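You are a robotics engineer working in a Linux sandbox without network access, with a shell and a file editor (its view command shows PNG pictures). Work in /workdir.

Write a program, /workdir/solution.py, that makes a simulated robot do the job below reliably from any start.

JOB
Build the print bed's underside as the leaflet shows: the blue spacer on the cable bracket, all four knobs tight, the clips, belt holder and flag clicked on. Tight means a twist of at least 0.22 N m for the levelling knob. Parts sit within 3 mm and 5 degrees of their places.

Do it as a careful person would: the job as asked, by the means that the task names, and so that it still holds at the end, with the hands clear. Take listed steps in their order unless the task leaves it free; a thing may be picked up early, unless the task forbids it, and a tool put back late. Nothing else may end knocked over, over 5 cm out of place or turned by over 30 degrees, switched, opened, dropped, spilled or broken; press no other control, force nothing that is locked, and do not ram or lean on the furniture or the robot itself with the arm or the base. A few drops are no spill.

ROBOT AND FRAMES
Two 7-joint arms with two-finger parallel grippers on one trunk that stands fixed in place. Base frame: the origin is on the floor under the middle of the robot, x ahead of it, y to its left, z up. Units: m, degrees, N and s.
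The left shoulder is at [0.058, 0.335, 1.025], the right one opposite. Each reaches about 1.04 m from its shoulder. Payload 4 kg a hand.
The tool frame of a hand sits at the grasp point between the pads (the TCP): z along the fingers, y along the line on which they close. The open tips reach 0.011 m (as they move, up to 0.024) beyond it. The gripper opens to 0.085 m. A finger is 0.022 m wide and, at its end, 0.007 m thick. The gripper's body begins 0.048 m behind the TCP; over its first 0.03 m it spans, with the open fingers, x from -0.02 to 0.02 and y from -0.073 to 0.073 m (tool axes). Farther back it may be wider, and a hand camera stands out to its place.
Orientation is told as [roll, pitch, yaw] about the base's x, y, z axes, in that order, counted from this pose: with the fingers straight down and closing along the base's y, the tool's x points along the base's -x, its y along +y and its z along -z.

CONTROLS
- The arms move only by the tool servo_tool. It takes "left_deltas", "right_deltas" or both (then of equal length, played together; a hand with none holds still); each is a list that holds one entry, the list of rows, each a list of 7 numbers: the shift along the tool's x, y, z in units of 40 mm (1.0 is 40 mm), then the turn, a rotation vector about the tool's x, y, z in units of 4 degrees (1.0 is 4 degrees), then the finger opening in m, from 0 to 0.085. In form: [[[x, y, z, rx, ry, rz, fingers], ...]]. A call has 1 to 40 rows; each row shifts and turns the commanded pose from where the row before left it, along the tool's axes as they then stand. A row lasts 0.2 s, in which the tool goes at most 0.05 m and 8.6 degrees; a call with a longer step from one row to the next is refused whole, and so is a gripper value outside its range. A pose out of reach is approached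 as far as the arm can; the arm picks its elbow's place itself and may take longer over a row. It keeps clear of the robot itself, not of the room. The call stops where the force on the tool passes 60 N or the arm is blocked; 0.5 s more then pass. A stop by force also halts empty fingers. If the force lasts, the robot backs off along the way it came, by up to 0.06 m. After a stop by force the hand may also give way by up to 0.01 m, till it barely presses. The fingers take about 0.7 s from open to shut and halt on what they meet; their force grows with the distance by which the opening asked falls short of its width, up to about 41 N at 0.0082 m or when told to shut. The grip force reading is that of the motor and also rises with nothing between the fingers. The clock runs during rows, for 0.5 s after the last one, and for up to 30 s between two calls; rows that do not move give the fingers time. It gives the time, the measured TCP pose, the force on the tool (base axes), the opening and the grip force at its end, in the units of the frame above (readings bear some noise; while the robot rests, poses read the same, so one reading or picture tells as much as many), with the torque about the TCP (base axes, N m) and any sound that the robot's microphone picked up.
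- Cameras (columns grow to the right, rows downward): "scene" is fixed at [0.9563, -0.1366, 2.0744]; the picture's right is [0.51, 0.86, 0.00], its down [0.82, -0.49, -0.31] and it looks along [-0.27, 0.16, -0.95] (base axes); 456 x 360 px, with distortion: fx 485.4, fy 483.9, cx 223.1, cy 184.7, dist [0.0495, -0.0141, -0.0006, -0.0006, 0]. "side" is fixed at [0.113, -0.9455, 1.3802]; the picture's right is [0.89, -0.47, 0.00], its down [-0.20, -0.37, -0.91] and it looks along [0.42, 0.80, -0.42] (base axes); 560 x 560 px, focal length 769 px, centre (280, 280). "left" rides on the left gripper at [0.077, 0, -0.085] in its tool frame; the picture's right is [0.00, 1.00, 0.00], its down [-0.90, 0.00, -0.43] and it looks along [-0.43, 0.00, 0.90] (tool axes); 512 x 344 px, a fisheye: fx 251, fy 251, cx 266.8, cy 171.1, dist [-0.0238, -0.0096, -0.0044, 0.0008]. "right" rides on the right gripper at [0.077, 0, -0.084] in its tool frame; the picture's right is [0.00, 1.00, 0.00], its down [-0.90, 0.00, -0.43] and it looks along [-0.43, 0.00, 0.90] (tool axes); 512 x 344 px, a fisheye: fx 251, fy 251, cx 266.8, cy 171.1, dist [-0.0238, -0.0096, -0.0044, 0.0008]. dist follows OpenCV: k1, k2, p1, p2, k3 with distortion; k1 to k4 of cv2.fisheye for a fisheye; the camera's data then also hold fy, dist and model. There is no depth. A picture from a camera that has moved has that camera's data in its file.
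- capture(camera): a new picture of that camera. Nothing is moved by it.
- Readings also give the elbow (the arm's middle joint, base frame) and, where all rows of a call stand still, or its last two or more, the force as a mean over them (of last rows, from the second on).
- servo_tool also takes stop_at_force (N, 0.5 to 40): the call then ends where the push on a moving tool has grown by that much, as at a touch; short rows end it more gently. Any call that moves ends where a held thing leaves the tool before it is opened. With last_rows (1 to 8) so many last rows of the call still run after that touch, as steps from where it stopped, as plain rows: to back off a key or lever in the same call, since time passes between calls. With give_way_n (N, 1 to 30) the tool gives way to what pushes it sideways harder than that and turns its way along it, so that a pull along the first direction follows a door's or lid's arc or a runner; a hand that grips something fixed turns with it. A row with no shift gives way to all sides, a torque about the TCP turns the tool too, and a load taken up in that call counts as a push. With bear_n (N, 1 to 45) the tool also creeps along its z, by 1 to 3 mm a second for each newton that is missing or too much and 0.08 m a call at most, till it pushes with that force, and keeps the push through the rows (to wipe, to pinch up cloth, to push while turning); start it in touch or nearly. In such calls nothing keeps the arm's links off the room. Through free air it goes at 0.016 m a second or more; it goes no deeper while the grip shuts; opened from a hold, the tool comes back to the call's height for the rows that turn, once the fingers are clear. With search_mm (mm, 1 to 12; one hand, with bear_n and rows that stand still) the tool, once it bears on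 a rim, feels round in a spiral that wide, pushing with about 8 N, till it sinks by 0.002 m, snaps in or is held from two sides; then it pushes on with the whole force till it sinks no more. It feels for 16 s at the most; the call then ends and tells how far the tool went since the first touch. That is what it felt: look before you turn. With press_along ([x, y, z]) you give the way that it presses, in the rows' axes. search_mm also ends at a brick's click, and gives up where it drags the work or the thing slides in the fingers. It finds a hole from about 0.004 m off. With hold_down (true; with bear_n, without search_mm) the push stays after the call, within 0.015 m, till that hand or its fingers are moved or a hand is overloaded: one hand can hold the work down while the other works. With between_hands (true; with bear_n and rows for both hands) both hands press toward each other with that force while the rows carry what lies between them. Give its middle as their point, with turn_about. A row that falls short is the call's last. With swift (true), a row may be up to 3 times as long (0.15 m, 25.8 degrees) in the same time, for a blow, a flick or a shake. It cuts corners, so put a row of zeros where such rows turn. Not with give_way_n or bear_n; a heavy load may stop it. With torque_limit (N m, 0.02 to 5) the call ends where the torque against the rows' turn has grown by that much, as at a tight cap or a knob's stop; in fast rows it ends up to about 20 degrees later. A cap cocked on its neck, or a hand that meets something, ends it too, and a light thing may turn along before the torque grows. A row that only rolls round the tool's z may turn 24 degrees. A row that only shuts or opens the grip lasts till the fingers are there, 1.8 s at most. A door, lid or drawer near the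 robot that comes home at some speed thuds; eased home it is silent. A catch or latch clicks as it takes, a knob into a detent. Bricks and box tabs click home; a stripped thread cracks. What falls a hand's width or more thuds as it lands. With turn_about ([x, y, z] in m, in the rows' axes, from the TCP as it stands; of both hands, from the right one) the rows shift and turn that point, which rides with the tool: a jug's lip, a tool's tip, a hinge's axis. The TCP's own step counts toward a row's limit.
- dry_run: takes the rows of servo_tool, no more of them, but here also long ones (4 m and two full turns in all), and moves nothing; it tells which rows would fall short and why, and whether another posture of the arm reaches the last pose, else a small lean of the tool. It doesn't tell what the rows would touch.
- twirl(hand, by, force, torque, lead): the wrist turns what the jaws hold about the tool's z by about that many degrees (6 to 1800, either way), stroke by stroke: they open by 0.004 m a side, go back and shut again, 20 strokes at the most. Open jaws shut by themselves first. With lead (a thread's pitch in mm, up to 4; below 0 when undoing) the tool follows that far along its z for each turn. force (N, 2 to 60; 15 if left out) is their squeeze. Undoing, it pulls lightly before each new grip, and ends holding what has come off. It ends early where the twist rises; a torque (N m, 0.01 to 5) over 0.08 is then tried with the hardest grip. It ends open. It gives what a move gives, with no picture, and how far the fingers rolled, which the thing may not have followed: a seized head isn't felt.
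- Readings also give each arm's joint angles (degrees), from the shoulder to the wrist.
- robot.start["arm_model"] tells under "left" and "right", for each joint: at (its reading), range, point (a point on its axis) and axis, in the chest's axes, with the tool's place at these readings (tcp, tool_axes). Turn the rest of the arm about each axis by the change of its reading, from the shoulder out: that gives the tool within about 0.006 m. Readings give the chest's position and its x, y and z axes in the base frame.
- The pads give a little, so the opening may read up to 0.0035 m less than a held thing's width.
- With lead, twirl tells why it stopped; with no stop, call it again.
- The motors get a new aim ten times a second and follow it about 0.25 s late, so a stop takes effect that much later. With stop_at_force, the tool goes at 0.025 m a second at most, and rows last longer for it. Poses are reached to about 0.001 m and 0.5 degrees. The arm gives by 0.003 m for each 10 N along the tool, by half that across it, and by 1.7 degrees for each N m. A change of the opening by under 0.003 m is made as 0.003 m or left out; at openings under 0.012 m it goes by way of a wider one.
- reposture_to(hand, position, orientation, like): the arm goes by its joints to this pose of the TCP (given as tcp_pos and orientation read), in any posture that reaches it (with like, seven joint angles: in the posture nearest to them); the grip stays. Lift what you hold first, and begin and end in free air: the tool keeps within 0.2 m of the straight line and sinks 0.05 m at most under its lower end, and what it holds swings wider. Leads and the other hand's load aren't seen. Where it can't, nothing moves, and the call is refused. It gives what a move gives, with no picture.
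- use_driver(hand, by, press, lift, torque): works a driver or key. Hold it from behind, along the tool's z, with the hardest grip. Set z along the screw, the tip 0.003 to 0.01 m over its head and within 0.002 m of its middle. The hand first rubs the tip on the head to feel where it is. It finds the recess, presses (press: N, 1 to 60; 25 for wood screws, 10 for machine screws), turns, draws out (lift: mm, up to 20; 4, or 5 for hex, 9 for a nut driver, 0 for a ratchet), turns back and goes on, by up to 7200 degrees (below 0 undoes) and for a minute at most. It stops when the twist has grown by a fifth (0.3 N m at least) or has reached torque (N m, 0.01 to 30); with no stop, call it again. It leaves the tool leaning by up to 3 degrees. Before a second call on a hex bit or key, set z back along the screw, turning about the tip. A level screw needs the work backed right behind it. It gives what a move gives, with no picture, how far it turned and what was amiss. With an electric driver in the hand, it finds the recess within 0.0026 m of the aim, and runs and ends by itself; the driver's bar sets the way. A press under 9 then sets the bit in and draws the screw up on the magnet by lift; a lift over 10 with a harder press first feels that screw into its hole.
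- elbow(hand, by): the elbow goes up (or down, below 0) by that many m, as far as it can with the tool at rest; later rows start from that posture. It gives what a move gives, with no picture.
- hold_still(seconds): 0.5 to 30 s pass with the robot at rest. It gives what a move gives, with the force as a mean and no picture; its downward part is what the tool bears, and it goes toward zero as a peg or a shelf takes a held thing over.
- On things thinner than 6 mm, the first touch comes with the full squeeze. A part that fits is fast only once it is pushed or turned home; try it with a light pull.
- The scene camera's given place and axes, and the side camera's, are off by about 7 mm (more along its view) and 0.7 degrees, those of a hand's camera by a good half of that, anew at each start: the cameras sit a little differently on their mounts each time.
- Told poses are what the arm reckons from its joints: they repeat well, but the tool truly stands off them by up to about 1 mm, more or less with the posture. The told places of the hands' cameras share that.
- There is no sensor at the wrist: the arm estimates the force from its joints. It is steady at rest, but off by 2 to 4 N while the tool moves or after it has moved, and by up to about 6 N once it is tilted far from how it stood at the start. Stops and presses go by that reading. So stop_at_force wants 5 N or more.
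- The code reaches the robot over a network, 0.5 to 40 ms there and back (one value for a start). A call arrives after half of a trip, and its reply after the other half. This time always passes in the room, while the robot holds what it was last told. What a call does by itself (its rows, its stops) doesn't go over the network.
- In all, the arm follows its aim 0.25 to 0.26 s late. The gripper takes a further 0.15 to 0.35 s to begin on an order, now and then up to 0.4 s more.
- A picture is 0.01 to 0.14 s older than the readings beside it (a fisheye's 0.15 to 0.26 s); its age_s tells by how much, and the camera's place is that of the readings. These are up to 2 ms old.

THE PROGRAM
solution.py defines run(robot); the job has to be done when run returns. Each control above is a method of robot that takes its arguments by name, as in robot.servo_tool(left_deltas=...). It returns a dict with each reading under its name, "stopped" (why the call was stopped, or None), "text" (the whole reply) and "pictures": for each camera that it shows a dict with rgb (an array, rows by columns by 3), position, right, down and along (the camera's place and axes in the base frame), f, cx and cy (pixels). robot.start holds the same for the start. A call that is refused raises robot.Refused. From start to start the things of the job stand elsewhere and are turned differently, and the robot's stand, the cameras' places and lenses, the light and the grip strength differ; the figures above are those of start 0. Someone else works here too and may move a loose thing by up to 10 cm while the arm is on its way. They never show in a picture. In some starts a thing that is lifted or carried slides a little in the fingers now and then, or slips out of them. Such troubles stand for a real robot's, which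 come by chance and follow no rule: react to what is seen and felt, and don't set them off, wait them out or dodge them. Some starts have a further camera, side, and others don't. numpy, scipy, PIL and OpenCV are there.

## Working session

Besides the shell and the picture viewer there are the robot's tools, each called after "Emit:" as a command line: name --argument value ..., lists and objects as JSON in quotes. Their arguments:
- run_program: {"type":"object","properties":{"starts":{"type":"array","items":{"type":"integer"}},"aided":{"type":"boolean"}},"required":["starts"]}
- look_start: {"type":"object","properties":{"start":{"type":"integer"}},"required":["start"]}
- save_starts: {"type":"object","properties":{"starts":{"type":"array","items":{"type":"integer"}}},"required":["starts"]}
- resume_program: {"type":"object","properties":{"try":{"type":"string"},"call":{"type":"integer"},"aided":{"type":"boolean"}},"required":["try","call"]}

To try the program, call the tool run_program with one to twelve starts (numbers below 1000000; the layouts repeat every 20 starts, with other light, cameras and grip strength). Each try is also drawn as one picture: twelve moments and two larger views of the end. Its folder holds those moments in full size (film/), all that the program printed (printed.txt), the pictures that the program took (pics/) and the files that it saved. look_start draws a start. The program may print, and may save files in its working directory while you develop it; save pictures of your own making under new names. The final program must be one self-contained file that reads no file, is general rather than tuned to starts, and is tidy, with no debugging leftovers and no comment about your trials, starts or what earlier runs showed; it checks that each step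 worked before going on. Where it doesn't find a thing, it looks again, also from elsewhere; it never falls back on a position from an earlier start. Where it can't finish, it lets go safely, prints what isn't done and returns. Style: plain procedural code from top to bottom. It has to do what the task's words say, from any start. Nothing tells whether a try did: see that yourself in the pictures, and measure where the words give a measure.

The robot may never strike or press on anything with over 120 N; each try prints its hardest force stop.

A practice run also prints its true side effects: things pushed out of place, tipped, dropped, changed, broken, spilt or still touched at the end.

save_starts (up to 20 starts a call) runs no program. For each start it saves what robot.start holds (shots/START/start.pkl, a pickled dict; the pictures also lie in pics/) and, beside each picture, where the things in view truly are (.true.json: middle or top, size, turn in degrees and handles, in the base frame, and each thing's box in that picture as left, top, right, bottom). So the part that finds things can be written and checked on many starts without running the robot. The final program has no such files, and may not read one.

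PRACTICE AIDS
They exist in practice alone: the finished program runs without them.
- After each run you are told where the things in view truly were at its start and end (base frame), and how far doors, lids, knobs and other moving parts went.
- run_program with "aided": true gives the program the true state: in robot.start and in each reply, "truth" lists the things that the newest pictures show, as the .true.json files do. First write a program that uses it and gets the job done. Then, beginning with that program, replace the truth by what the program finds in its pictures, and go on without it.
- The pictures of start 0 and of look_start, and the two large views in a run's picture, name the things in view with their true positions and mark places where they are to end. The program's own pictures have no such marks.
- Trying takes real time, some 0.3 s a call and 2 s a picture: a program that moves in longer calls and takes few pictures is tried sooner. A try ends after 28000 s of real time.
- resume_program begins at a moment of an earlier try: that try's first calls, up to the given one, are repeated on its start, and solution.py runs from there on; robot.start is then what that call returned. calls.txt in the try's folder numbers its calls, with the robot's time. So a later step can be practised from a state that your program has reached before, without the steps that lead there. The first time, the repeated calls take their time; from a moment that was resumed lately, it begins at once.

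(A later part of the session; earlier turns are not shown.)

Emit:
run_program --starts '[128,129,130,131,132,133,134,135,136,137,138,139]'

```text
start 128: the program ran to its end; ended at 1305 s after 621 calls; force stops 0; side effects: none; picture: runs/035_start128/film.png
truly, at the start (base frame, m): cable bracket middle [0.827, 0.209, 0.758], turned -180.0 degrees; short bed spacer middle [0.777, 0.225, 0.756], turned -90.0 degrees; long bed spacer middle [0.73, 0.225, 0.758], turned -90.0 degrees; long bed spacer middle [0.683, 0.225, 0.758], turned -90.0 degrees; long bed spacer middle [0.636, 0.225, 0.758], turned -90.0 degrees; bed carriage middle [0.715, 0.363, 0.767], turned -90.0 degrees; linear bearing middle [0.769, -0.213, 0.76], turned -90.0 degrees; linear bearing middle [0.769, -0.273, 0.76], turned -90.0 degrees; linear bearing middle [0.701, -0.273, 0.76], turned -90.0 degrees; levelling knob middle [0.771, -0.073, 0.757], turned -90.0 degrees; levelling knob middle [0.771, -0.143, 0.757], turned -90.0 degrees; levelling knob middle [0.701, -0.073, 0.757], turned -90.0 degrees; levelling knob middle [0.701, -0.143, 0.757], turned -90.0 degrees; bearing clip middle [0.637, -0.202, 0.762], turned -90.0 degrees; bearing clip middle [0.637, -0.272, 0.762], turned -90.0 degrees; bearing clip middle [0.701, -0.212, 0.762], turned -90.0 degrees
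truly, at the end (base frame, m): cable bracket middle [0.783, 0.149, 0.758], turned -92.0 degrees; short bed spacer middle [0.767, 0.149, 0.764], turned -88.0 degrees; long bed spacer middle [0.615, 0.001, 0.762], turned -118.0 degrees; long bed spacer middle [0.617, 0.151, 0.762], turned -89.0 degrees; long bed spacer middle [0.764, -0.001, 0.762], turned -105.0 degrees; bed carriage middle [0.691, 0.075, 0.777], turned -91.0 degrees; linear bearing middle [0.69, 0.038, 0.786], turned -91.0 degrees; linear bearing middle [0.666, 0.112, 0.786], turned -91.0 degrees; linear bearing middle [0.717, 0.111, 0.786], turned 89.0 degrees; levelling knob middle [0.765, -0.001, 0.783], turned -86.0 degrees; levelling knob middle [0.615, 0.001, 0.783], turned 0.0 degrees; levelling knob middle [0.767, 0.149, 0.783], turned 107.0 degrees; levelling knob middle [0.617, 0.151, 0.783], turned -73.0 degrees; bearing clip middle [0.665, 0.112, 0.788], turned -91.0 degrees; bearing clip middle [0.69, 0.038, 0.788], turned -91.0 degrees; bearing clip middle [0.717, 0.111, 0.788], turned -91.0 degrees
carriage: it slipped out of the fingers; trying again
knob: the bed isn't where it was; trying again
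clip: it slipped out of the fingers; trying again
All parts are fitted.

start 129: the program ran to its end; ended at 1306 s after 626 calls; force stops 0; side effects: none; picture: runs/035_start129/film.png
truly, at the start (base frame, m): cable bracket middle [0.827, 0.209, 0.758], turned -180.0 degrees; short bed spacer middle [0.777, 0.225, 0.756], turned -90.0 degrees; long bed spacer middle [0.73, 0.225, 0.758], turned -90.0 degrees; long bed spacer middle [0.683, 0.225, 0.758], turned -90.0 degrees; long bed spacer middle [0.636, 0.225, 0.758], turned -90.0 degrees; bed carriage middle [0.715, 0.363, 0.767], turned -90.0 degrees; linear bearing middle [0.769, -0.213, 0.76], turned -90.0 degrees; linear bearing middle [0.769, -0.273, 0.76], turned -90.0 degrees; linear bearing middle [0.701, -0.273, 0.76], turned -90.0 degrees; levelling knob middle [0.771, -0.073, 0.757], turned -90.0 degrees; levelling knob middle [0.771, -0.143, 0.757], turned -90.0 degrees; levelling knob middle [0.701, -0.073, 0.757], turned -90.0 degrees; levelling knob middle [0.701, -0.143, 0.757], turned -90.0 degrees; bearing clip middle [0.637, -0.202, 0.762], turned -90.0 degrees; bearing clip middle [0.637, -0.272, 0.762], turned -90.0 degrees; bearing clip middle [0.701, -0.212, 0.762], turned -90.0 degrees
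truly, at the end (base frame, m): cable bracket middle [0.781, 0.148, 0.758], turned -92.0 degrees; short bed spacer middle [0.765, 0.148, 0.764], turned -95.0 degrees; long bed spacer middle [0.615, 0.151, 0.762], turned -92.0 degrees; long bed spacer middle [0.763, -0.002, 0.762], turned -105.0 degrees; long bed spacer middle [0.613, 0.001, 0.762], turned -115.0 degrees; bed carriage middle [0.689, 0.075, 0.777], turned -91.0 degrees; linear bearing middle [0.663, 0.113, 0.786], turned -91.0 degrees; linear bearing middle [0.688, 0.038, 0.786], turned -92.0 degrees; linear bearing middle [0.715, 0.113, 0.786], turned -91.0 degrees; levelling knob middle [0.612, 0.001, 0.783], turned -22.0 degrees; levelling knob middle [0.615, 0.151, 0.783], turned -129.0 degrees; levelling knob middle [0.765, 0.148, 0.783], turned -112.0 degrees; levelling knob middle [0.762, -0.002, 0.783], turned -42.0 degrees; bearing clip middle [0.715, 0.112, 0.788], turned -91.0 degrees; bearing clip middle [0.688, 0.038, 0.788], turned -91.0 degrees; bearing clip middle [0.663, 0.112, 0.788], turned -91.0 degrees
All parts are fitted.

start 130: the program ran to its end; ended at 1291 s after 624 calls; force stops 0; side effects: none; picture: runs/035_start130/film.png
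truly, at the start (base frame, m): cable bracket middle [0.827, 0.209, 0.758], turned -180.0 degrees; short bed spacer middle [0.777, 0.225, 0.756], turned -90.0 degrees; long bed spacer middle [0.73, 0.225, 0.758], turned -90.0 degrees; long bed spacer middle [0.683, 0.225, 0.758], turned -90.0 degrees; long bed spacer middle [0.636, 0.225, 0.758], turned -90.0 degrees; bed carriage middle [0.715, 0.363, 0.767], turned -90.0 degrees; linear bearing middle [0.769, -0.213, 0.76], turned -90.0 degrees; linear bearing middle [0.769, -0.273, 0.76], turned -90.0 degrees; linear bearing middle [0.701, -0.273, 0.76], turned -90.0 degrees; levelling knob middle [0.771, -0.073, 0.757], turned -90.0 degrees; levelling knob middle [0.771, -0.143, 0.757], turned -90.0 degrees; levelling knob middle [0.701, -0.073, 0.757], turned -90.0 degrees; levelling knob middle [0.701, -0.143, 0.757], turned -90.0 degrees; bearing clip middle [0.637, -0.202, 0.762], turned -90.0 degrees; bearing clip middle [0.637, -0.272, 0.762], turned -90.0 degrees; bearing clip middle [0.701, -0.212, 0.762], turned -90.0 degrees
truly, at the end (base frame, m): cable bracket middle [0.782, 0.148, 0.758], turned -93.0 degrees; short bed spacer middle [0.765, 0.148, 0.764], turned -93.0 degrees; long bed spacer middle [0.764, -0.002, 0.762], turned -108.0 degrees; long bed spacer middle [0.616, 0.15, 0.762], turned -91.0 degrees; long bed spacer middle [0.614, 0.001, 0.762], turned -104.0 degrees; bed carriage middle [0.69, 0.075, 0.777], turned -91.0 degrees; linear bearing middle [0.69, 0.039, 0.786], turned -91.0 degrees; linear bearing middle [0.664, 0.113, 0.786], turned -91.0 degrees; linear bearing middle [0.716, 0.112, 0.786], turned 89.0 degrees; levelling knob middle [0.613, 0.001, 0.783], turned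 -6.0 degrees; levelling knob middle [0.616, 0.151, 0.783], turned -107.0 degrees; levelling knob middle [0.766, 0.148, 0.783], turned -94.0 degrees; levelling knob middle [0.763, -0.002, 0.783], turned -65.0 degrees; bearing clip middle [0.664, 0.112, 0.788], turned -91.0 degrees; bearing clip middle [0.689, 0.038, 0.788], turned -91.0 degrees; bearing clip middle [0.716, 0.112, 0.788], turned -91.0 degrees
cable bracket: the fingers didn't get hold of it; trying again
All parts are fitted.

start 131: the program ran to its end; ended at 1264 s after 606 calls; force stops 0; side effects: none; picture: runs/035_start131/film.png
truly, at the start (base frame, m): cable bracket middle [0.827, 0.209, 0.758], turned -180.0 degrees; short bed spacer middle [0.777, 0.225, 0.756], turned -90.0 degrees; long bed spacer middle [0.73, 0.225, 0.758], turned -90.0 degrees; long bed spacer middle [0.683, 0.225, 0.758], turned -90.0 degrees; long bed spacer middle [0.636, 0.225, 0.758], turned -90.0 degrees; bed carriage middle [0.715, 0.363, 0.767], turned -90.0 degrees; linear bearing middle [0.769, -0.213, 0.76], turned -90.0 degrees; linear bearing middle [0.769, -0.273, 0.76], turned -90.0 degrees; linear bearing middle [0.701, -0.273, 0.76], turned -90.0 degrees; levelling knob middle [0.771, -0.073, 0.757], turned -90.0 degrees; levelling knob middle [0.771, -0.143, 0.757], turned -90.0 degrees; levelling knob middle [0.701, -0.073, 0.757], turned -90.0 degrees; levelling knob middle [0.701, -0.143, 0.757], turned -90.0 degrees; bearing clip middle [0.637, -0.202, 0.762], turned -90.0 degrees; bearing clip middle [0.637, -0.272, 0.762], turned -90.0 degrees; bearing clip middle [0.701, -0.212, 0.762], turned -90.0 degrees
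truly, at the end (base frame, m): cable bracket middle [0.784, 0.147, 0.758], turned -95.0 degrees; long bed spacer middle [0.616, 0.001, 0.762], turned -116.0 degrees; long bed spacer middle [0.765, -0.001, 0.762], turned -110.0 degrees; bed carriage middle [0.691, 0.075, 0.777], turned -91.0 degrees; linear bearing middle [0.666, 0.113, 0.786], turned -90.0 degrees; linear bearing middle [0.691, 0.038, 0.786], turned -91.0 degrees; linear bearing middle [0.718, 0.111, 0.786], turned -90.0 degrees; levelling knob middle [0.766, -0.001, 0.783], turned -62.0 degrees; levelling knob middle [0.616, 0.0, 0.783], turned 7.0 degrees; levelling knob middle [0.767, 0.149, 0.783], turned -88.0 degrees; levelling knob middle [0.617, 0.15, 0.783], turned -120.0 degrees; bearing clip middle [0.718, 0.111, 0.788], turned -90.0 degrees; bearing clip middle [0.691, 0.038, 0.788], turned -91.0 degrees; bearing clip middle [0.666, 0.112, 0.788], turned -91.0 degrees; belt holder middle [0.691, 0.075, 0.785], turned 89.0 degrees; end stop flag middle [0.652, 0.051, 0.788], turned -91.0 degrees
All parts are fitted.

start 132: the program ran to its end; ended at 1280 s after 594 calls; force stops 0; side effects: none; picture: runs/035_start132/film.png
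truly, at the start (base frame, m): cable bracket middle [0.827, 0.209, 0.758], turned -180.0 degrees; short bed spacer middle [0.777, 0.225, 0.756], turned -90.0 degrees; long bed spacer middle [0.73, 0.225, 0.758], turned -90.0 degrees; long bed spacer middle [0.683, 0.225, 0.758], turned -90.0 degrees; long bed spacer middle [0.636, 0.225, 0.758], turned -90.0 degrees; bed carriage middle [0.715, 0.363, 0.767], turned -90.0 degrees; linear bearing middle [0.769, -0.213, 0.76], turned -90.0 degrees; linear bearing middle [0.769, -0.273, 0.76], turned -90.0 degrees; linear bearing middle [0.701, -0.273, 0.76], turned -90.0 degrees; levelling knob middle [0.771, -0.073, 0.757], turned -90.0 degrees; levelling knob middle [0.771, -0.143, 0.757], turned -90.0 degrees; levelling knob middle [0.701, -0.073, 0.757], turned -90.0 degrees; levelling knob middle [0.701, -0.143, 0.757], turned -90.0 degrees; bearing clip middle [0.637, -0.202, 0.762], turned -90.0 degrees; bearing clip middle [0.637, -0.272, 0.762], turned -90.0 degrees; bearing clip middle [0.701, -0.212, 0.762], turned -90.0 degrees
truly, at the end (base frame, m): cable bracket middle [0.782, 0.15, 0.758], turned -90.0 degrees; short bed spacer middle [0.766, 0.15, 0.764], turned -101.0 degrees; long bed spacer middle [0.616, 0.152, 0.762], turned -89.0 degrees; long bed spacer middle [0.763, 0.0, 0.762], turned -111.0 degrees; long bed spacer middle [0.613, 0.002, 0.762], turned -106.0 degrees; bed carriage middle [0.69, 0.076, 0.777], turned -91.0 degrees; linear bearing middle [0.664, 0.114, 0.786], turned -92.0 degrees; linear bearing middle [0.689, 0.039, 0.786], turned -91.0 degrees; linear bearing middle [0.716, 0.112, 0.786], turned -91.0 degrees; levelling knob middle [0.613, 0.002, 0.783], turned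 25.0 degrees; levelling knob middle [0.616, 0.152, 0.783], turned -121.0 degrees; levelling knob middle [0.766, 0.15, 0.783], turned -74.0 degrees; levelling knob middle [0.763, 0.0, 0.783], turned -45.0 degrees; bearing clip middle [0.716, 0.112, 0.788], turned -91.0 degrees; bearing clip middle [0.689, 0.039, 0.788], turned -91.0 degrees; bearing clip middle [0.664, 0.113, 0.788], turned -91.0 degrees
All parts are fitted.

start 133: the program ran to its end; ended at 1286 s after 604 calls; force stops 0; side effects: none; picture: runs/035_start133/film.png
truly, at the start (base frame, m): cable bracket middle [0.827, 0.209, 0.758], turned -180.0 degrees; short bed spacer middle [0.777, 0.225, 0.756], turned -90.0 degrees; long bed spacer middle [0.73, 0.225, 0.758], turned -90.0 degrees; long bed spacer middle [0.683, 0.225, 0.758], turned -90.0 degrees; long bed spacer middle [0.636, 0.225, 0.758], turned -90.0 degrees; bed carriage middle [0.715, 0.363, 0.767], turned -90.0 degrees; linear bearing middle [0.769, -0.213, 0.76], turned -90.0 degrees; linear bearing middle [0.769, -0.273, 0.76], turned -90.0 degrees; linear bearing middle [0.701, -0.273, 0.76], turned -90.0 degrees; levelling knob middle [0.771, -0.073, 0.757], turned -90.0 degrees; levelling knob middle [0.771, -0.143, 0.757], turned -90.0 degrees; levelling knob middle [0.701, -0.073, 0.757], turned -90.0 degrees; levelling knob middle [0.701, -0.143, 0.757], turned -90.0 degrees; bearing clip middle [0.637, -0.202, 0.762], turned -90.0 degrees; bearing clip middle [0.637, -0.272, 0.762], turned -90.0 degrees; bearing clip middle [0.701, -0.212, 0.762], turned -90.0 degrees
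truly, at the end (base frame, m): cable bracket middle [0.782, 0.151, 0.758], turned -88.0 degrees; short bed spacer middle [0.766, 0.15, 0.764], turned -91.0 degrees; long bed spacer middle [0.614, 0.001, 0.762], turned -97.0 degrees; long bed spacer middle [0.616, 0.152, 0.762], turned -76.0 degrees; long bed spacer middle [0.764, 0.0, 0.762], turned 20.0 degrees; bed carriage middle [0.691, 0.076, 0.777], turned -91.0 degrees; linear bearing middle [0.69, 0.04, 0.786], turned -91.0 degrees; linear bearing middle [0.665, 0.114, 0.786], turned -90.0 degrees; linear bearing middle [0.717, 0.113, 0.786], turned -91.0 degrees; levelling knob middle [0.614, 0.002, 0.783], turned 2.0 degrees; levelling knob middle [0.616, 0.152, 0.783], turned -138.0 degrees; levelling knob middle [0.766, 0.15, 0.783], turned -69.0 degrees; levelling knob middle [0.764, 0.0, 0.783], turned -40.0 degrees; bearing clip middle [0.665, 0.114, 0.788], turned -91.0 degrees; bearing clip middle [0.69, 0.039, 0.788], turned -91.0 degrees; bearing clip middle [0.717, 0.113, 0.788], turned -91.0 degrees
cable bracket: the fingers didn't get hold of it; trying again
red spacer: it slipped out of the fingers; trying again
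All parts are fitted.

start 134: the program ran to its end; ended at 1236 s after 586 calls; force stops 0; side effects: none; picture: runs/035_start134/film.png
truly, at the start (base frame, m): cable bracket middle [0.827, 0.209, 0.758], turned -180.0 degrees; short bed spacer middle [0.777, 0.225, 0.756], turned -90.0 degrees; long bed spacer middle [0.73, 0.225, 0.758], turned -90.0 degrees; long bed spacer middle [0.683, 0.225, 0.758], turned -90.0 degrees; long bed spacer middle [0.636, 0.225, 0.758], turned -90.0 degrees; bed carriage middle [0.715, 0.363, 0.767], turned -90.0 degrees; linear bearing middle [0.769, -0.213, 0.76], turned -90.0 degrees; linear bearing middle [0.769, -0.273, 0.76], turned -90.0 degrees; linear bearing middle [0.701, -0.273, 0.76], turned -90.0 degrees; levelling knob middle [0.771, -0.073, 0.757], turned -90.0 degrees; levelling knob middle [0.771, -0.143, 0.757], turned -90.0 degrees; levelling knob middle [0.701, -0.073, 0.757], turned -90.0 degrees; levelling knob middle [0.701, -0.143, 0.757], turned -90.0 degrees; bearing clip middle [0.637, -0.202, 0.762], turned -90.0 degrees; bearing clip middle [0.637, -0.272, 0.762], turned -90.0 degrees; bearing clip middle [0.701, -0.212, 0.762], turned -90.0 degrees
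truly, at the end (base frame, m): cable bracket middle [0.782, 0.148, 0.758], turned -91.0 degrees; short bed spacer middle [0.766, 0.148, 0.764], turned -91.0 degrees; long bed spacer middle [0.616, 0.151, 0.762], turned -94.0 degrees; long bed spacer middle [0.763, -0.002, 0.762], turned -106.0 degrees; long bed spacer middle [0.613, 0.0, 0.762], turned -106.0 degrees; bed carriage middle [0.689, 0.074, 0.777], turned -91.0 degrees; linear bearing middle [0.664, 0.112, 0.786], turned -91.0 degrees; linear bearing middle [0.689, 0.038, 0.786], turned -91.0 degrees; linear bearing middle [0.716, 0.111, 0.786], turned -91.0 degrees; levelling knob middle [0.763, -0.002, 0.783], turned -75.0 degrees; levelling knob middle [0.613, 0.0, 0.783], turned 46.0 degrees; levelling knob middle [0.766, 0.148, 0.783], turned -78.0 degrees; levelling knob middle [0.616, 0.15, 0.783], turned -119.0 degrees; bearing clip middle [0.716, 0.111, 0.788], turned -91.0 degrees; bearing clip middle [0.689, 0.037, 0.788], turned -91.0 degrees; bearing clip middle [0.664, 0.112, 0.788], turned -92.0 degrees
All parts are fitted.

start 135: the program ran to its end; ended at 1298 s after 622 calls; force stops 0; side effects: none; picture: runs/035_start135/film.png
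truly, at the start (base frame, m): cable bracket middle [0.827, 0.209, 0.758], turned -180.0 degrees; short bed spacer middle [0.777, 0.225, 0.756], turned -90.0 degrees; long bed spacer middle [0.73, 0.225, 0.758], turned -90.0 degrees; long bed spacer middle [0.683, 0.225, 0.758], turned -90.0 degrees; long bed spacer middle [0.636, 0.225, 0.758], turned -90.0 degrees; bed carriage middle [0.715, 0.363, 0.767], turned -90.0 degrees; linear bearing middle [0.769, -0.213, 0.76], turned -90.0 degrees; linear bearing middle [0.769, -0.273, 0.76], turned -90.0 degrees; linear bearing middle [0.701, -0.273, 0.76], turned -90.0 degrees; levelling knob middle [0.771, -0.073, 0.757], turned -90.0 degrees; levelling knob middle [0.771, -0.143, 0.757], turned -90.0 degrees; levelling knob middle [0.701, -0.073, 0.757], turned -90.0 degrees; levelling knob middle [0.701, -0.143, 0.757], turned -90.0 degrees; bearing clip middle [0.637, -0.202, 0.762], turned -90.0 degrees; bearing clip middle [0.637, -0.272, 0.762], turned -90.0 degrees; bearing clip middle [0.701, -0.212, 0.762], turned -90.0 degrees
truly, at the end (base frame, m): cable bracket middle [0.781, 0.146, 0.758], turned -93.0 degrees; short bed spacer middle [0.765, 0.148, 0.764], turned -90.0 degrees; long bed spacer middle [0.763, -0.003, 0.762], turned -106.0 degrees; long bed spacer middle [0.613, 0.0, 0.762], turned -108.0 degrees; bed carriage middle [0.689, 0.074, 0.777], turned -91.0 degrees; linear bearing middle [0.664, 0.112, 0.786], turned -91.0 degrees; linear bearing middle [0.689, 0.037, 0.786], turned -91.0 degrees; linear bearing middle [0.715, 0.111, 0.786], turned -91.0 degrees; levelling knob middle [0.615, 0.15, 0.783], turned -121.0 degrees; levelling knob middle [0.613, 0.0, 0.783], turned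 56.0 degrees; levelling knob middle [0.765, 0.148, 0.783], turned -90.0 degrees; levelling knob middle [0.763, -0.002, 0.783], turned -128.0 degrees; bearing clip middle [0.716, 0.111, 0.788], turned -91.0 degrees; bearing clip middle [0.689, 0.037, 0.788], turned -91.0 degrees; bearing clip middle [0.664, 0.111, 0.788], turned -91.0 degrees; belt holder middle [0.689, 0.074, 0.785], turned 90.0 degrees
All parts are fitted.

start 136: the program ran to its end; ended at 1193 s after 559 calls; force stops 0; side effects: none; picture: runs/035_start136/film.png
truly, at the start (base frame, m): cable bracket middle [0.827, 0.209, 0.758], turned -180.0 degrees; short bed spacer middle [0.777, 0.225, 0.756], turned -90.0 degrees; long bed spacer middle [0.73, 0.225, 0.758], turned -90.0 degrees; long bed spacer middle [0.683, 0.225, 0.758], turned -90.0 degrees; long bed spacer middle [0.636, 0.225, 0.758], turned -90.0 degrees; bed carriage middle [0.715, 0.363, 0.767], turned -90.0 degrees; linear bearing middle [0.769, -0.213, 0.76], turned -90.0 degrees; linear bearing middle [0.769, -0.273, 0.76], turned -90.0 degrees; linear bearing middle [0.701, -0.273, 0.76], turned -90.0 degrees; levelling knob middle [0.771, -0.073, 0.757], turned -90.0 degrees; levelling knob middle [0.771, -0.143, 0.757], turned -90.0 degrees; levelling knob middle [0.701, -0.073, 0.757], turned -90.0 degrees; levelling knob middle [0.701, -0.143, 0.757], turned -90.0 degrees; bearing clip middle [0.637, -0.202, 0.762], turned -90.0 degrees; bearing clip middle [0.637, -0.272, 0.762], turned -90.0 degrees; bearing clip middle [0.701, -0.212, 0.762], turned -90.0 degrees
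truly, at the end (base frame, m): cable bracket middle [0.784, 0.148, 0.758], turned -91.0 degrees; short bed spacer middle [0.768, 0.148, 0.764], turned -101.0 degrees; long bed spacer middle [0.617, -0.001, 0.762], turned -117.0 degrees; long bed spacer middle [0.767, -0.002, 0.762], turned -107.0 degrees; long bed spacer middle [0.618, 0.15, 0.762], turned -87.0 degrees; bed carriage middle [0.693, 0.074, 0.777], turned -90.0 degrees; linear bearing middle [0.693, 0.037, 0.786], turned -91.0 degrees; linear bearing middle [0.668, 0.112, 0.786], turned -91.0 degrees; linear bearing middle [0.719, 0.112, 0.786], turned -91.0 degrees; levelling knob middle [0.767, -0.002, 0.783], turned -63.0 degrees; levelling knob middle [0.617, 0.0, 0.783], turned 4.0 degrees; levelling knob middle [0.768, 0.148, 0.783], turned -80.0 degrees; levelling knob middle [0.618, 0.15, 0.783], turned -64.0 degrees; bearing clip middle [0.667, 0.112, 0.788], turned -90.0 degrees; bearing clip middle [0.693, 0.037, 0.788], turned -91.0 degrees; bearing clip middle [0.719, 0.111, 0.788], turned -91.0 degrees
carriage: it slipped out of the fingers; trying again
All parts are fitted.

start 137: the program ran to its end; ended at 1231 s after 565 calls; force stops 0; side effects: none; picture: runs/035_start137/film.png
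truly, at the start (base frame, m): cable bracket middle [0.827, 0.209, 0.758], turned -180.0 degrees; short bed spacer middle [0.777, 0.225, 0.756], turned -90.0 degrees; long bed spacer middle [0.73, 0.225, 0.758], turned -90.0 degrees; long bed spacer middle [0.683, 0.225, 0.758], turned -90.0 degrees; long bed spacer middle [0.636, 0.225, 0.758], turned -90.0 degrees; bed carriage middle [0.715, 0.363, 0.767], turned -90.0 degrees; linear bearing middle [0.769, -0.213, 0.76], turned -90.0 degrees; linear bearing middle [0.769, -0.273, 0.76], turned -90.0 degrees; linear bearing middle [0.701, -0.273, 0.76], turned -90.0 degrees; levelling knob middle [0.771, -0.073, 0.757], turned -90.0 degrees; levelling knob middle [0.771, -0.143, 0.757], turned -90.0 degrees; levelling knob middle [0.701, -0.073, 0.757], turned -90.0 degrees; levelling knob middle [0.701, -0.143, 0.757], turned -90.0 degrees; bearing clip middle [0.637, -0.202, 0.762], turned -90.0 degrees; bearing clip middle [0.637, -0.272, 0.762], turned -90.0 degrees; bearing clip middle [0.701, -0.212, 0.762], turned -90.0 degrees
truly, at the end (base frame, m): cable bracket middle [0.783, 0.148, 0.758], turned -92.0 degrees; short bed spacer middle [0.766, 0.148, 0.764], turned -92.0 degrees; long bed spacer middle [0.764, -0.002, 0.762], turned -109.0 degrees; long bed spacer middle [0.616, 0.15, 0.762], turned 20.0 degrees; long bed spacer middle [0.614, 0.0, 0.762], turned -103.0 degrees; bed carriage middle [0.69, 0.074, 0.777], turned -91.0 degrees; linear bearing middle [0.69, 0.038, 0.786], turned -91.0 degrees; linear bearing middle [0.665, 0.112, 0.786], turned -91.0 degrees; linear bearing middle [0.717, 0.111, 0.786], turned -91.0 degrees; levelling knob middle [0.764, -0.002, 0.783], turned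 -54.0 degrees; levelling knob middle [0.614, 0.0, 0.783], turned -15.0 degrees; levelling knob middle [0.766, 0.148, 0.783], turned -78.0 degrees; levelling knob middle [0.616, 0.15, 0.783], turned -57.0 degrees; bearing clip middle [0.717, 0.111, 0.788], turned -91.0 degrees; bearing clip middle [0.69, 0.037, 0.788], turned -91.0 degrees; bearing clip middle [0.665, 0.111, 0.788], turned -91.0 degrees
red spacer: the fingers didn't get hold of it; trying again
All parts are fitted.

start 138: the program ran to its end; ended at 1275 s after 590 calls; force stops 0; side effects: none; picture: runs/035_start138/film.png
truly, at the start (base frame, m): cable bracket middle [0.827, 0.209, 0.758], turned -180.0 degrees; short bed spacer middle [0.777, 0.225, 0.756], turned -90.0 degrees; long bed spacer middle [0.73, 0.225, 0.758], turned -90.0 degrees; long bed spacer middle [0.683, 0.225, 0.758], turned -90.0 degrees; long bed spacer middle [0.636, 0.225, 0.758], turned -90.0 degrees; bed carriage middle [0.715, 0.363, 0.767], turned -90.0 degrees; linear bearing middle [0.769, -0.213, 0.76], turned -90.0 degrees; linear bearing middle [0.769, -0.273, 0.76], turned -90.0 degrees; linear bearing middle [0.701, -0.273, 0.76], turned -90.0 degrees; levelling knob middle [0.771, -0.073, 0.757], turned -90.0 degrees; levelling knob middle [0.771, -0.143, 0.757], turned -90.0 degrees; levelling knob middle [0.701, -0.073, 0.757], turned -90.0 degrees; levelling knob middle [0.701, -0.143, 0.757], turned -90.0 degrees; bearing clip middle [0.637, -0.202, 0.762], turned -90.0 degrees; bearing clip middle [0.637, -0.272, 0.762], turned -90.0 degrees; bearing clip middle [0.701, -0.212, 0.762], turned -90.0 degrees
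truly, at the end (base frame, m): cable bracket middle [0.782, 0.147, 0.758], turned -91.0 degrees; short bed spacer middle [0.766, 0.147, 0.764], turned -89.0 degrees; long bed spacer middle [0.614, -0.002, 0.762], turned -117.0 degrees; long bed spacer middle [0.764, -0.004, 0.762], turned 21.0 degrees; long bed spacer middle [0.616, 0.149, 0.762], turned -116.0 degrees; bed carriage middle [0.69, 0.072, 0.777], turned -91.0 degrees; linear bearing middle [0.665, 0.111, 0.786], turned -91.0 degrees; linear bearing middle [0.689, 0.036, 0.786], turned -91.0 degrees; linear bearing middle [0.716, 0.109, 0.786], turned -91.0 degrees; levelling knob middle [0.764, -0.004, 0.783], turned -45.0 degrees; levelling knob middle [0.616, 0.148, 0.783], turned -119.0 degrees; levelling knob middle [0.766, 0.146, 0.783], turned -73.0 degrees; levelling knob middle [0.614, -0.002, 0.783], turned 48.0 degrees; bearing clip middle [0.717, 0.109, 0.788], turned -91.0 degrees; bearing clip middle [0.689, 0.035, 0.788], turned -91.0 degrees; bearing clip middle [0.665, 0.11, 0.788], turned -91.0 degrees
red spacer: the fingers didn't get hold of it; trying again
All parts are fitted.

start 139: the program ran to its end; ended at 1460 s after 677 calls; force stops 0; side effects: none; picture: runs/035_start139/film.png
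truly, at the start (base frame, m): cable bracket middle [0.827, 0.209, 0.758], turned -180.0 degrees; short bed spacer middle [0.777, 0.225, 0.756], turned -90.0 degrees; long bed spacer middle [0.73, 0.225, 0.758], turned -90.0 degrees; long bed spacer middle [0.683, 0.225, 0.758], turned -90.0 degrees; long bed spacer middle [0.636, 0.225, 0.758], turned -90.0 degrees; bed carriage middle [0.715, 0.363, 0.767], turned -90.0 degrees; linear bearing middle [0.769, -0.213, 0.76], turned -90.0 degrees; linear bearing middle [0.769, -0.273, 0.76], turned -90.0 degrees; linear bearing middle [0.701, -0.273, 0.76], turned -90.0 degrees; levelling knob middle [0.771, -0.073, 0.757], turned -90.0 degrees; levelling knob middle [0.771, -0.143, 0.757], turned -90.0 degrees; levelling knob middle [0.701, -0.073, 0.757], turned -90.0 degrees; levelling knob middle [0.701, -0.143, 0.757], turned -90.0 degrees; bearing clip middle [0.637, -0.202, 0.762], turned -90.0 degrees; bearing clip middle [0.637, -0.272, 0.762], turned -90.0 degrees; bearing clip middle [0.701, -0.212, 0.762], turned -90.0 degrees
truly, at the end (base frame, m): cable bracket middle [0.782, 0.148, 0.758], turned -91.0 degrees; short bed spacer middle [0.766, 0.148, 0.764], turned -91.0 degrees; long bed spacer middle [0.613, 0.0, 0.762], turned -121.0 degrees; long bed spacer middle [0.764, -0.003, 0.762], turned -103.0 degrees; bed carriage middle [0.69, 0.074, 0.777], turned -91.0 degrees; linear bearing middle [0.665, 0.112, 0.786], turned -91.0 degrees; linear bearing middle [0.69, 0.037, 0.786], turned -90.0 degrees; linear bearing middle [0.716, 0.111, 0.786], turned -90.0 degrees; levelling knob middle [0.764, -0.002, 0.783], turned -61.0 degrees; levelling knob middle [0.614, 0.0, 0.783], turned 7.0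 degrees; levelling knob middle [0.766, 0.148, 0.783], turned -76.0 degrees; levelling knob middle [0.616, 0.15, 0.783], turned -129.0 degrees; bearing clip middle [0.665, 0.111, 0.788], turned 89.0 degrees; bearing clip middle [0.717, 0.111, 0.788], turned -91.0 degrees; bearing clip middle [0.69, 0.037, 0.788], turned 89.0 degrees; belt holder middle [0.69, 0.074, 0.785], turned 89.0 degrees
clip: it slipped out of the fingers; trying again
clip: it slipped out of the fingers; trying again
All parts are fitted.
```

```bash
cd /workdir && for d in runs/035_start*; do echo "== $d"; grep -A2 "   felt" $d/log.txt | grep -v "^  \[\|^--" | paste - - ; done
```

```text
== runs/035_start128
   felt bed -0.5	mounts [2.5, 0.7, -9.0] rpy [-0.2, -0.0, -0.2] [-4.5, -2.8, 3.9] rpy [-0.2, -0.0, -0.3] bed [690.0, 75.6, 748.2] rpy [0.0, 0.0, -0.1]
STEP 0 cable bracket call 28 t 43.1	   felt [0.46, 0.32, 0.45, 0.49, 0.55] tare 0.01
   tight after 2256	   felt [0.74, 0.82] tare -0.01
   tight after 2215	   felt [0.27, 0.32, 0.32, 0.46, 0.39, 0.24, 0.48, 0.61] tare 0.04
   tight after 2226	   felt [0.26, 0.28, 0.23, 0.17, 0.24, 0.31, 0.77, 0.54] tare -0.01
   tight after 2187	
== runs/035_start129
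   felt bed 2.0	mounts [2.2, -0.3, -4.1] rpy [-0.2, -0.5, 0.2] [2.7, 1.1, 2.2] rpy [-0.8, 0.1, -0.1] bed [689.7, 75.2, 748.8] rpy [0.0, 0.0, -0.0]
STEP 0 cable bracket call 28 t 43.6	   felt [0.37, 0.36, 0.38, 0.34, 0.37, 0.05, 0.42, 0.63] tare -0.03
   tight after 2264	   felt [0.2, 0.24, 0.42, 0.36, 0.38, 0.7] tare -0.06
   tight after 2229	   felt [0.4, 0.72, 0.9] tare -0.02
   tight after 2248	   felt [0.31, 0.12, 0.26, 0.26, 0.38, 0.55, 0.57] tare -0.04
   tight after 2192	
== runs/035_start130
   felt bed -0.3	mounts [-0.3, 0.4, 0.9] rpy [-0.7, 0.4, -0.2] [-0.5, -2.3, -1.1] rpy [-0.2, 0.1, 0.2] bed [689.8, 75.1, 748.8] rpy [0.0, 0.0, -0.1]
STEP 0 cable bracket call 28 t 43.2	   felt [0.37, 0.37, 0.37, 0.63, 0.6] tare -0.16
   tight after 2261	   felt [0.3, 0.44, 0.36, 0.68] tare -0.16
   tight after 2232	   felt [0.33, 0.04, 0.48, 0.46, 0.58] tare -0.02
   tight after 2217	   felt [0.3, 0.52, 0.44, 0.66] tare -0.02
   tight after 2174	
== runs/035_start131
   felt bed 1.0	mounts [-0.0, -1.1, 5.7] rpy [-0.1, -0.1, -0.2] [1.2, 1.6, -10.1] rpy [0.0, -0.2, -0.2] bed [690.6, 74.5, 748.8] rpy [0.0, 0.0, -0.0]
STEP 0 cable bracket call 28 t 43.6	   felt [0.38, 0.54, 0.38, 0.52] tare 0.04
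   tight after 2257	   felt [0.43, 0.4, 0.6] tare 0.06
   tight after 2196	   felt [0.12, 0.22, 0.02, 0.31, 0.75, 0.34] tare -0.08
   tight after 2199	   felt [0.16, 0.24, 0.36, 0.31, 0.36, 0.4, 0.34, 0.55] tare -0.04
   tight after 2177	
== runs/035_start132
   felt bed 1.3	mounts [-0.7, -5.4, 3.9] rpy [-0.3, -0.3, 0.0] [-3.0, 1.4, -0.4] rpy [-0.5, -0.2, -0.1] bed [689.3, 75.3, 748.6] rpy [0.0, 0.0, 0.0]
STEP 0 cable bracket call 28 t 43.6	   felt [0.22, 0.36, -0.01, 0.24, 0.38, 0.35, 0.54, 0.51] tare -0.07
   tight after 2263	   felt [0.7, 0.49] tare -0.08
   tight after 2224	   felt [0.42, 0.01, 0.36, 0.4, 0.46, 0.42, 0.61] tare 0.16
   tight after 2233	   felt [0.31, 0.34, 0.51, 0.64] tare 0.14
   tight after 2253	
== runs/035_start133
   felt bed -1.3	mounts [0.2, 1.1, 8.4] rpy [-0.1, -0.3, -0.2] [-1.8, 0.8, -7.2] rpy [-0.1, -0.4, 0.0] bed [690.4, 75.3, 748.7] rpy [0.0, 0.0, 0.1]
STEP 0 cable bracket call 28 t 43.5	   felt [0.22, 0.44, 0.4, 0.34, 0.58, 0.48] tare -0.04
   tight after 2258	   felt [-0.1, 0.48, 0.39, 0.52] tare -0.04
   tight after 2208	   felt [0.41, 0.19, 0.39, 0.34, 0.45, 0.49, 0.41, 0.57] tare 0.01
   tight after 2227	   felt [0.19, 0.29, 0.53, 0.44, 0.24, 0.31, 0.31, 0.36] tare 0.04
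   tight after 2204	
== runs/035_start134
   felt bed -0.4	mounts [5.2, 1.0, -1.1] rpy [-0.5, 0.3, 0.1] [-1.0, 1.3, -3.5] rpy [-0.4, -0.1, 0.7] bed [689.8, 75.2, 748.5] rpy [0.0, 0.0, 0.1]
STEP 0 cable bracket call 28 t 42.9	   felt [0.28, 0.3, 0.44, 0.51, 0.6] tare 0.06
   tight after 2267	   felt [0.38, 0.31, 0.09, 0.34, 0.46, 0.5, 0.62] tare -0.01
   tight after 2262	   felt [0.26, 0.34, 0.54, 0.61] tare 0.02
   tight after 2221	   felt [0.53, 0.42, 0.59] tare 0.03
   tight after 2175	
== runs/035_start135
   felt bed -0.6	mounts [3.3, 0.9, -4.5] rpy [-0.2, -0.4, 0.0] [-2.7, -3.0, 3.7] rpy [0.0, 0.0, 0.4] bed [690.1, 74.5, 748.9] rpy [0.0, 0.0, 0.0]
STEP 0 cable bracket call 28 t 43.8	   felt [0.47, 0.62, 0.48] tare 0.11
   tight after 2271	   felt [0.35, 0.12, 0.51, 0.68] tare 0.06
   tight after 2226	   felt [0.57, 0.54, 0.52] tare 0.04
   tight after 2198	   felt [0.36, 0.39, 0.31, 0.35, 0.28, 0.44, 0.37, 0.64] tare 0.06
   tight after 2200	
== runs/035_start136
   felt bed -0.1	mounts [-1.4, -0.8, -3.6] rpy [-0.5, 0.2, 0.0] [0.1, -3.8, -10.3] rpy [0.1, 0.4, -0.2] bed [689.5, 74.9, 748.6] rpy [0.0, 0.0, -0.1]
STEP 0 cable bracket call 28 t 44.1	   felt [0.16, 0.28, 0.3, 0.36, 0.3, 0.36, 0.44, 0.54] tare 0.06
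   tight after 2270	   felt [0.66, 0.62] tare 0.06
   tight after 2204	   felt [0.16, 0.42, 0.36, 0.42, 0.54, 0.51] tare 0.06
   tight after 2217	   felt [0.32, 0.46, 0.3, 0.36, 0.49, 0.51, 0.47] tare -0.07
   tight after 2181	
== runs/035_start137
   felt bed -0.7	mounts [-1.3, 2.3, 3.7] rpy [0.1, 0.2, 0.1] [0.2, -4.1, 1.5] rpy [-0.0, -0.2, 0.1] bed [689.6, 74.6, 749.3] rpy [0.0, 0.0, -0.1]
STEP 0 cable bracket call 28 t 44.3	   felt [0.26, 0.4, 0.54, 0.52] tare 0.15
   tight after 2266	   felt [0.36, 0.62, 0.32, 0.52] tare 0.1
   tight after 2212	   felt [0.2, 0.24, 0.18, 0.34, 0.58, 0.55] tare 0.11
   tight after 2216	   felt [0.26, 0.14, 0.09, 0.69, 0.51] tare 0.0
   tight after 2200	
== runs/035_start138
   felt bed -0.8	mounts [-2.4, 2.4, 6.9] rpy [-0.5, -0.0, -0.2] [-3.6, -2.1, 4.0] rpy [0.2, -0.2, -0.4] bed [689.8, 74.9, 748.9] rpy [0.0, 0.0, -0.0]
STEP 0 cable bracket call 28 t 44.2	   felt [0.55, 0.62] tare 0.08
   tight after 2263	   felt [0.42, 0.38, 0.54, 0.66] tare 0.06
   tight after 2196	   felt [0.43, 0.28, 0.3, 0.39, 0.08, 0.52, 0.39, 0.54] tare 0.1
   tight after 2233	   felt [0.42, 0.54, 0.58] tare 0.04
   tight after 2171	
== runs/035_start139
   felt bed -0.7	mounts [-2.1, 1.2, -6.4] rpy [-0.1, 0.1, 0.2] [-0.0, 2.2, 3.9] rpy [-0.4, -0.2, 0.1] bed [689.9, 75.4, 748.6] rpy [0.0, 0.0, 0.0]
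STEP 0 cable bracket call 28 t 43.9	   felt [0.26, 0.38, 0.62, 0.72] tare -0.0
   tight after 2266	   felt [0.46, 0.34, 0.56, 0.15, 0.55, 0.69] tare 0.05
   tight after 2222	   felt [0.65, 0.21, 0.26, 0.42, 0.75] tare 0.11
   tight after 2207	   felt [0.62, 0.62] tare 0.04
   tight after 2177	
```

```bash
cd /workdir; grep -n "STEP\|in place\|bracket" runs/035_start131/log.txt | cut -c1-170 | head -60
```

```text
38:STEP 0 cable bracket call 28 t 43.6
43:   seen [('carriage', [715.1, 363.2, 760.5], 0, 0, 0.7), ('cable bracket', [827.5, 225.2, 748.8], -90, 0, 0.55), ('blue spacer', [776.9, 224.8, 748.8], 0, 0, 0.76), ('
55:   seen [('carriage', [715.4, 363.6, 760.1], 0, 0, 0.72), ('cable bracket', [828.3, 225.0, 748.8], -91, 0, 0.73), ('blue spacer', [777.4, 224.7, 748.8], -1, 0, 0.84), 
58:   seen [('cable bracket', [827.4, 225.1, 748.8], -90, 0, 0.84), ('cable bracket', [827.4, 225.1, 748.8], -90, 0, 0.56)]
83:   check cable bracket 0.62 [-0.7, -0.2, 0.5] rpy [-0.1, -0.1, -1.8]
84:STEP 1 blue spacer call 53 t 93.3
111:STEP 2 red spacer call 66 t 110.3
138:STEP 3 red spacer call 79 t 129.4
165:STEP 4 red spacer call 92 t 146.9
192:STEP 5 carriage call 105 t 165.5
231:   check cable bracket 0.79 [0.3, -0.3, 0.0] rpy [0.2, 0.1, -1.2]
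232:STEP 6 knob call 122 t 197.2
325:STEP 7 knob call 200 t 406.1
440:STEP 8 knob call 300 t 633.7
540:STEP 9 knob call 385 t 852.8
614:STEP 10 bearing call 444 t 1005.3
641:STEP 11 bearing call 457 t 1027.3
668:STEP 12 bearing call 470 t 1048.0
752:STEP 13 clip call 518 t 1113.6
783:STEP 14 clip call 535 t 1141.2
813:STEP 15 clip call 551 t 1167.7
843:STEP 16 belt holder call 567 t 1194.1
879:STEP 17 flag call 587 t 1229.3
```

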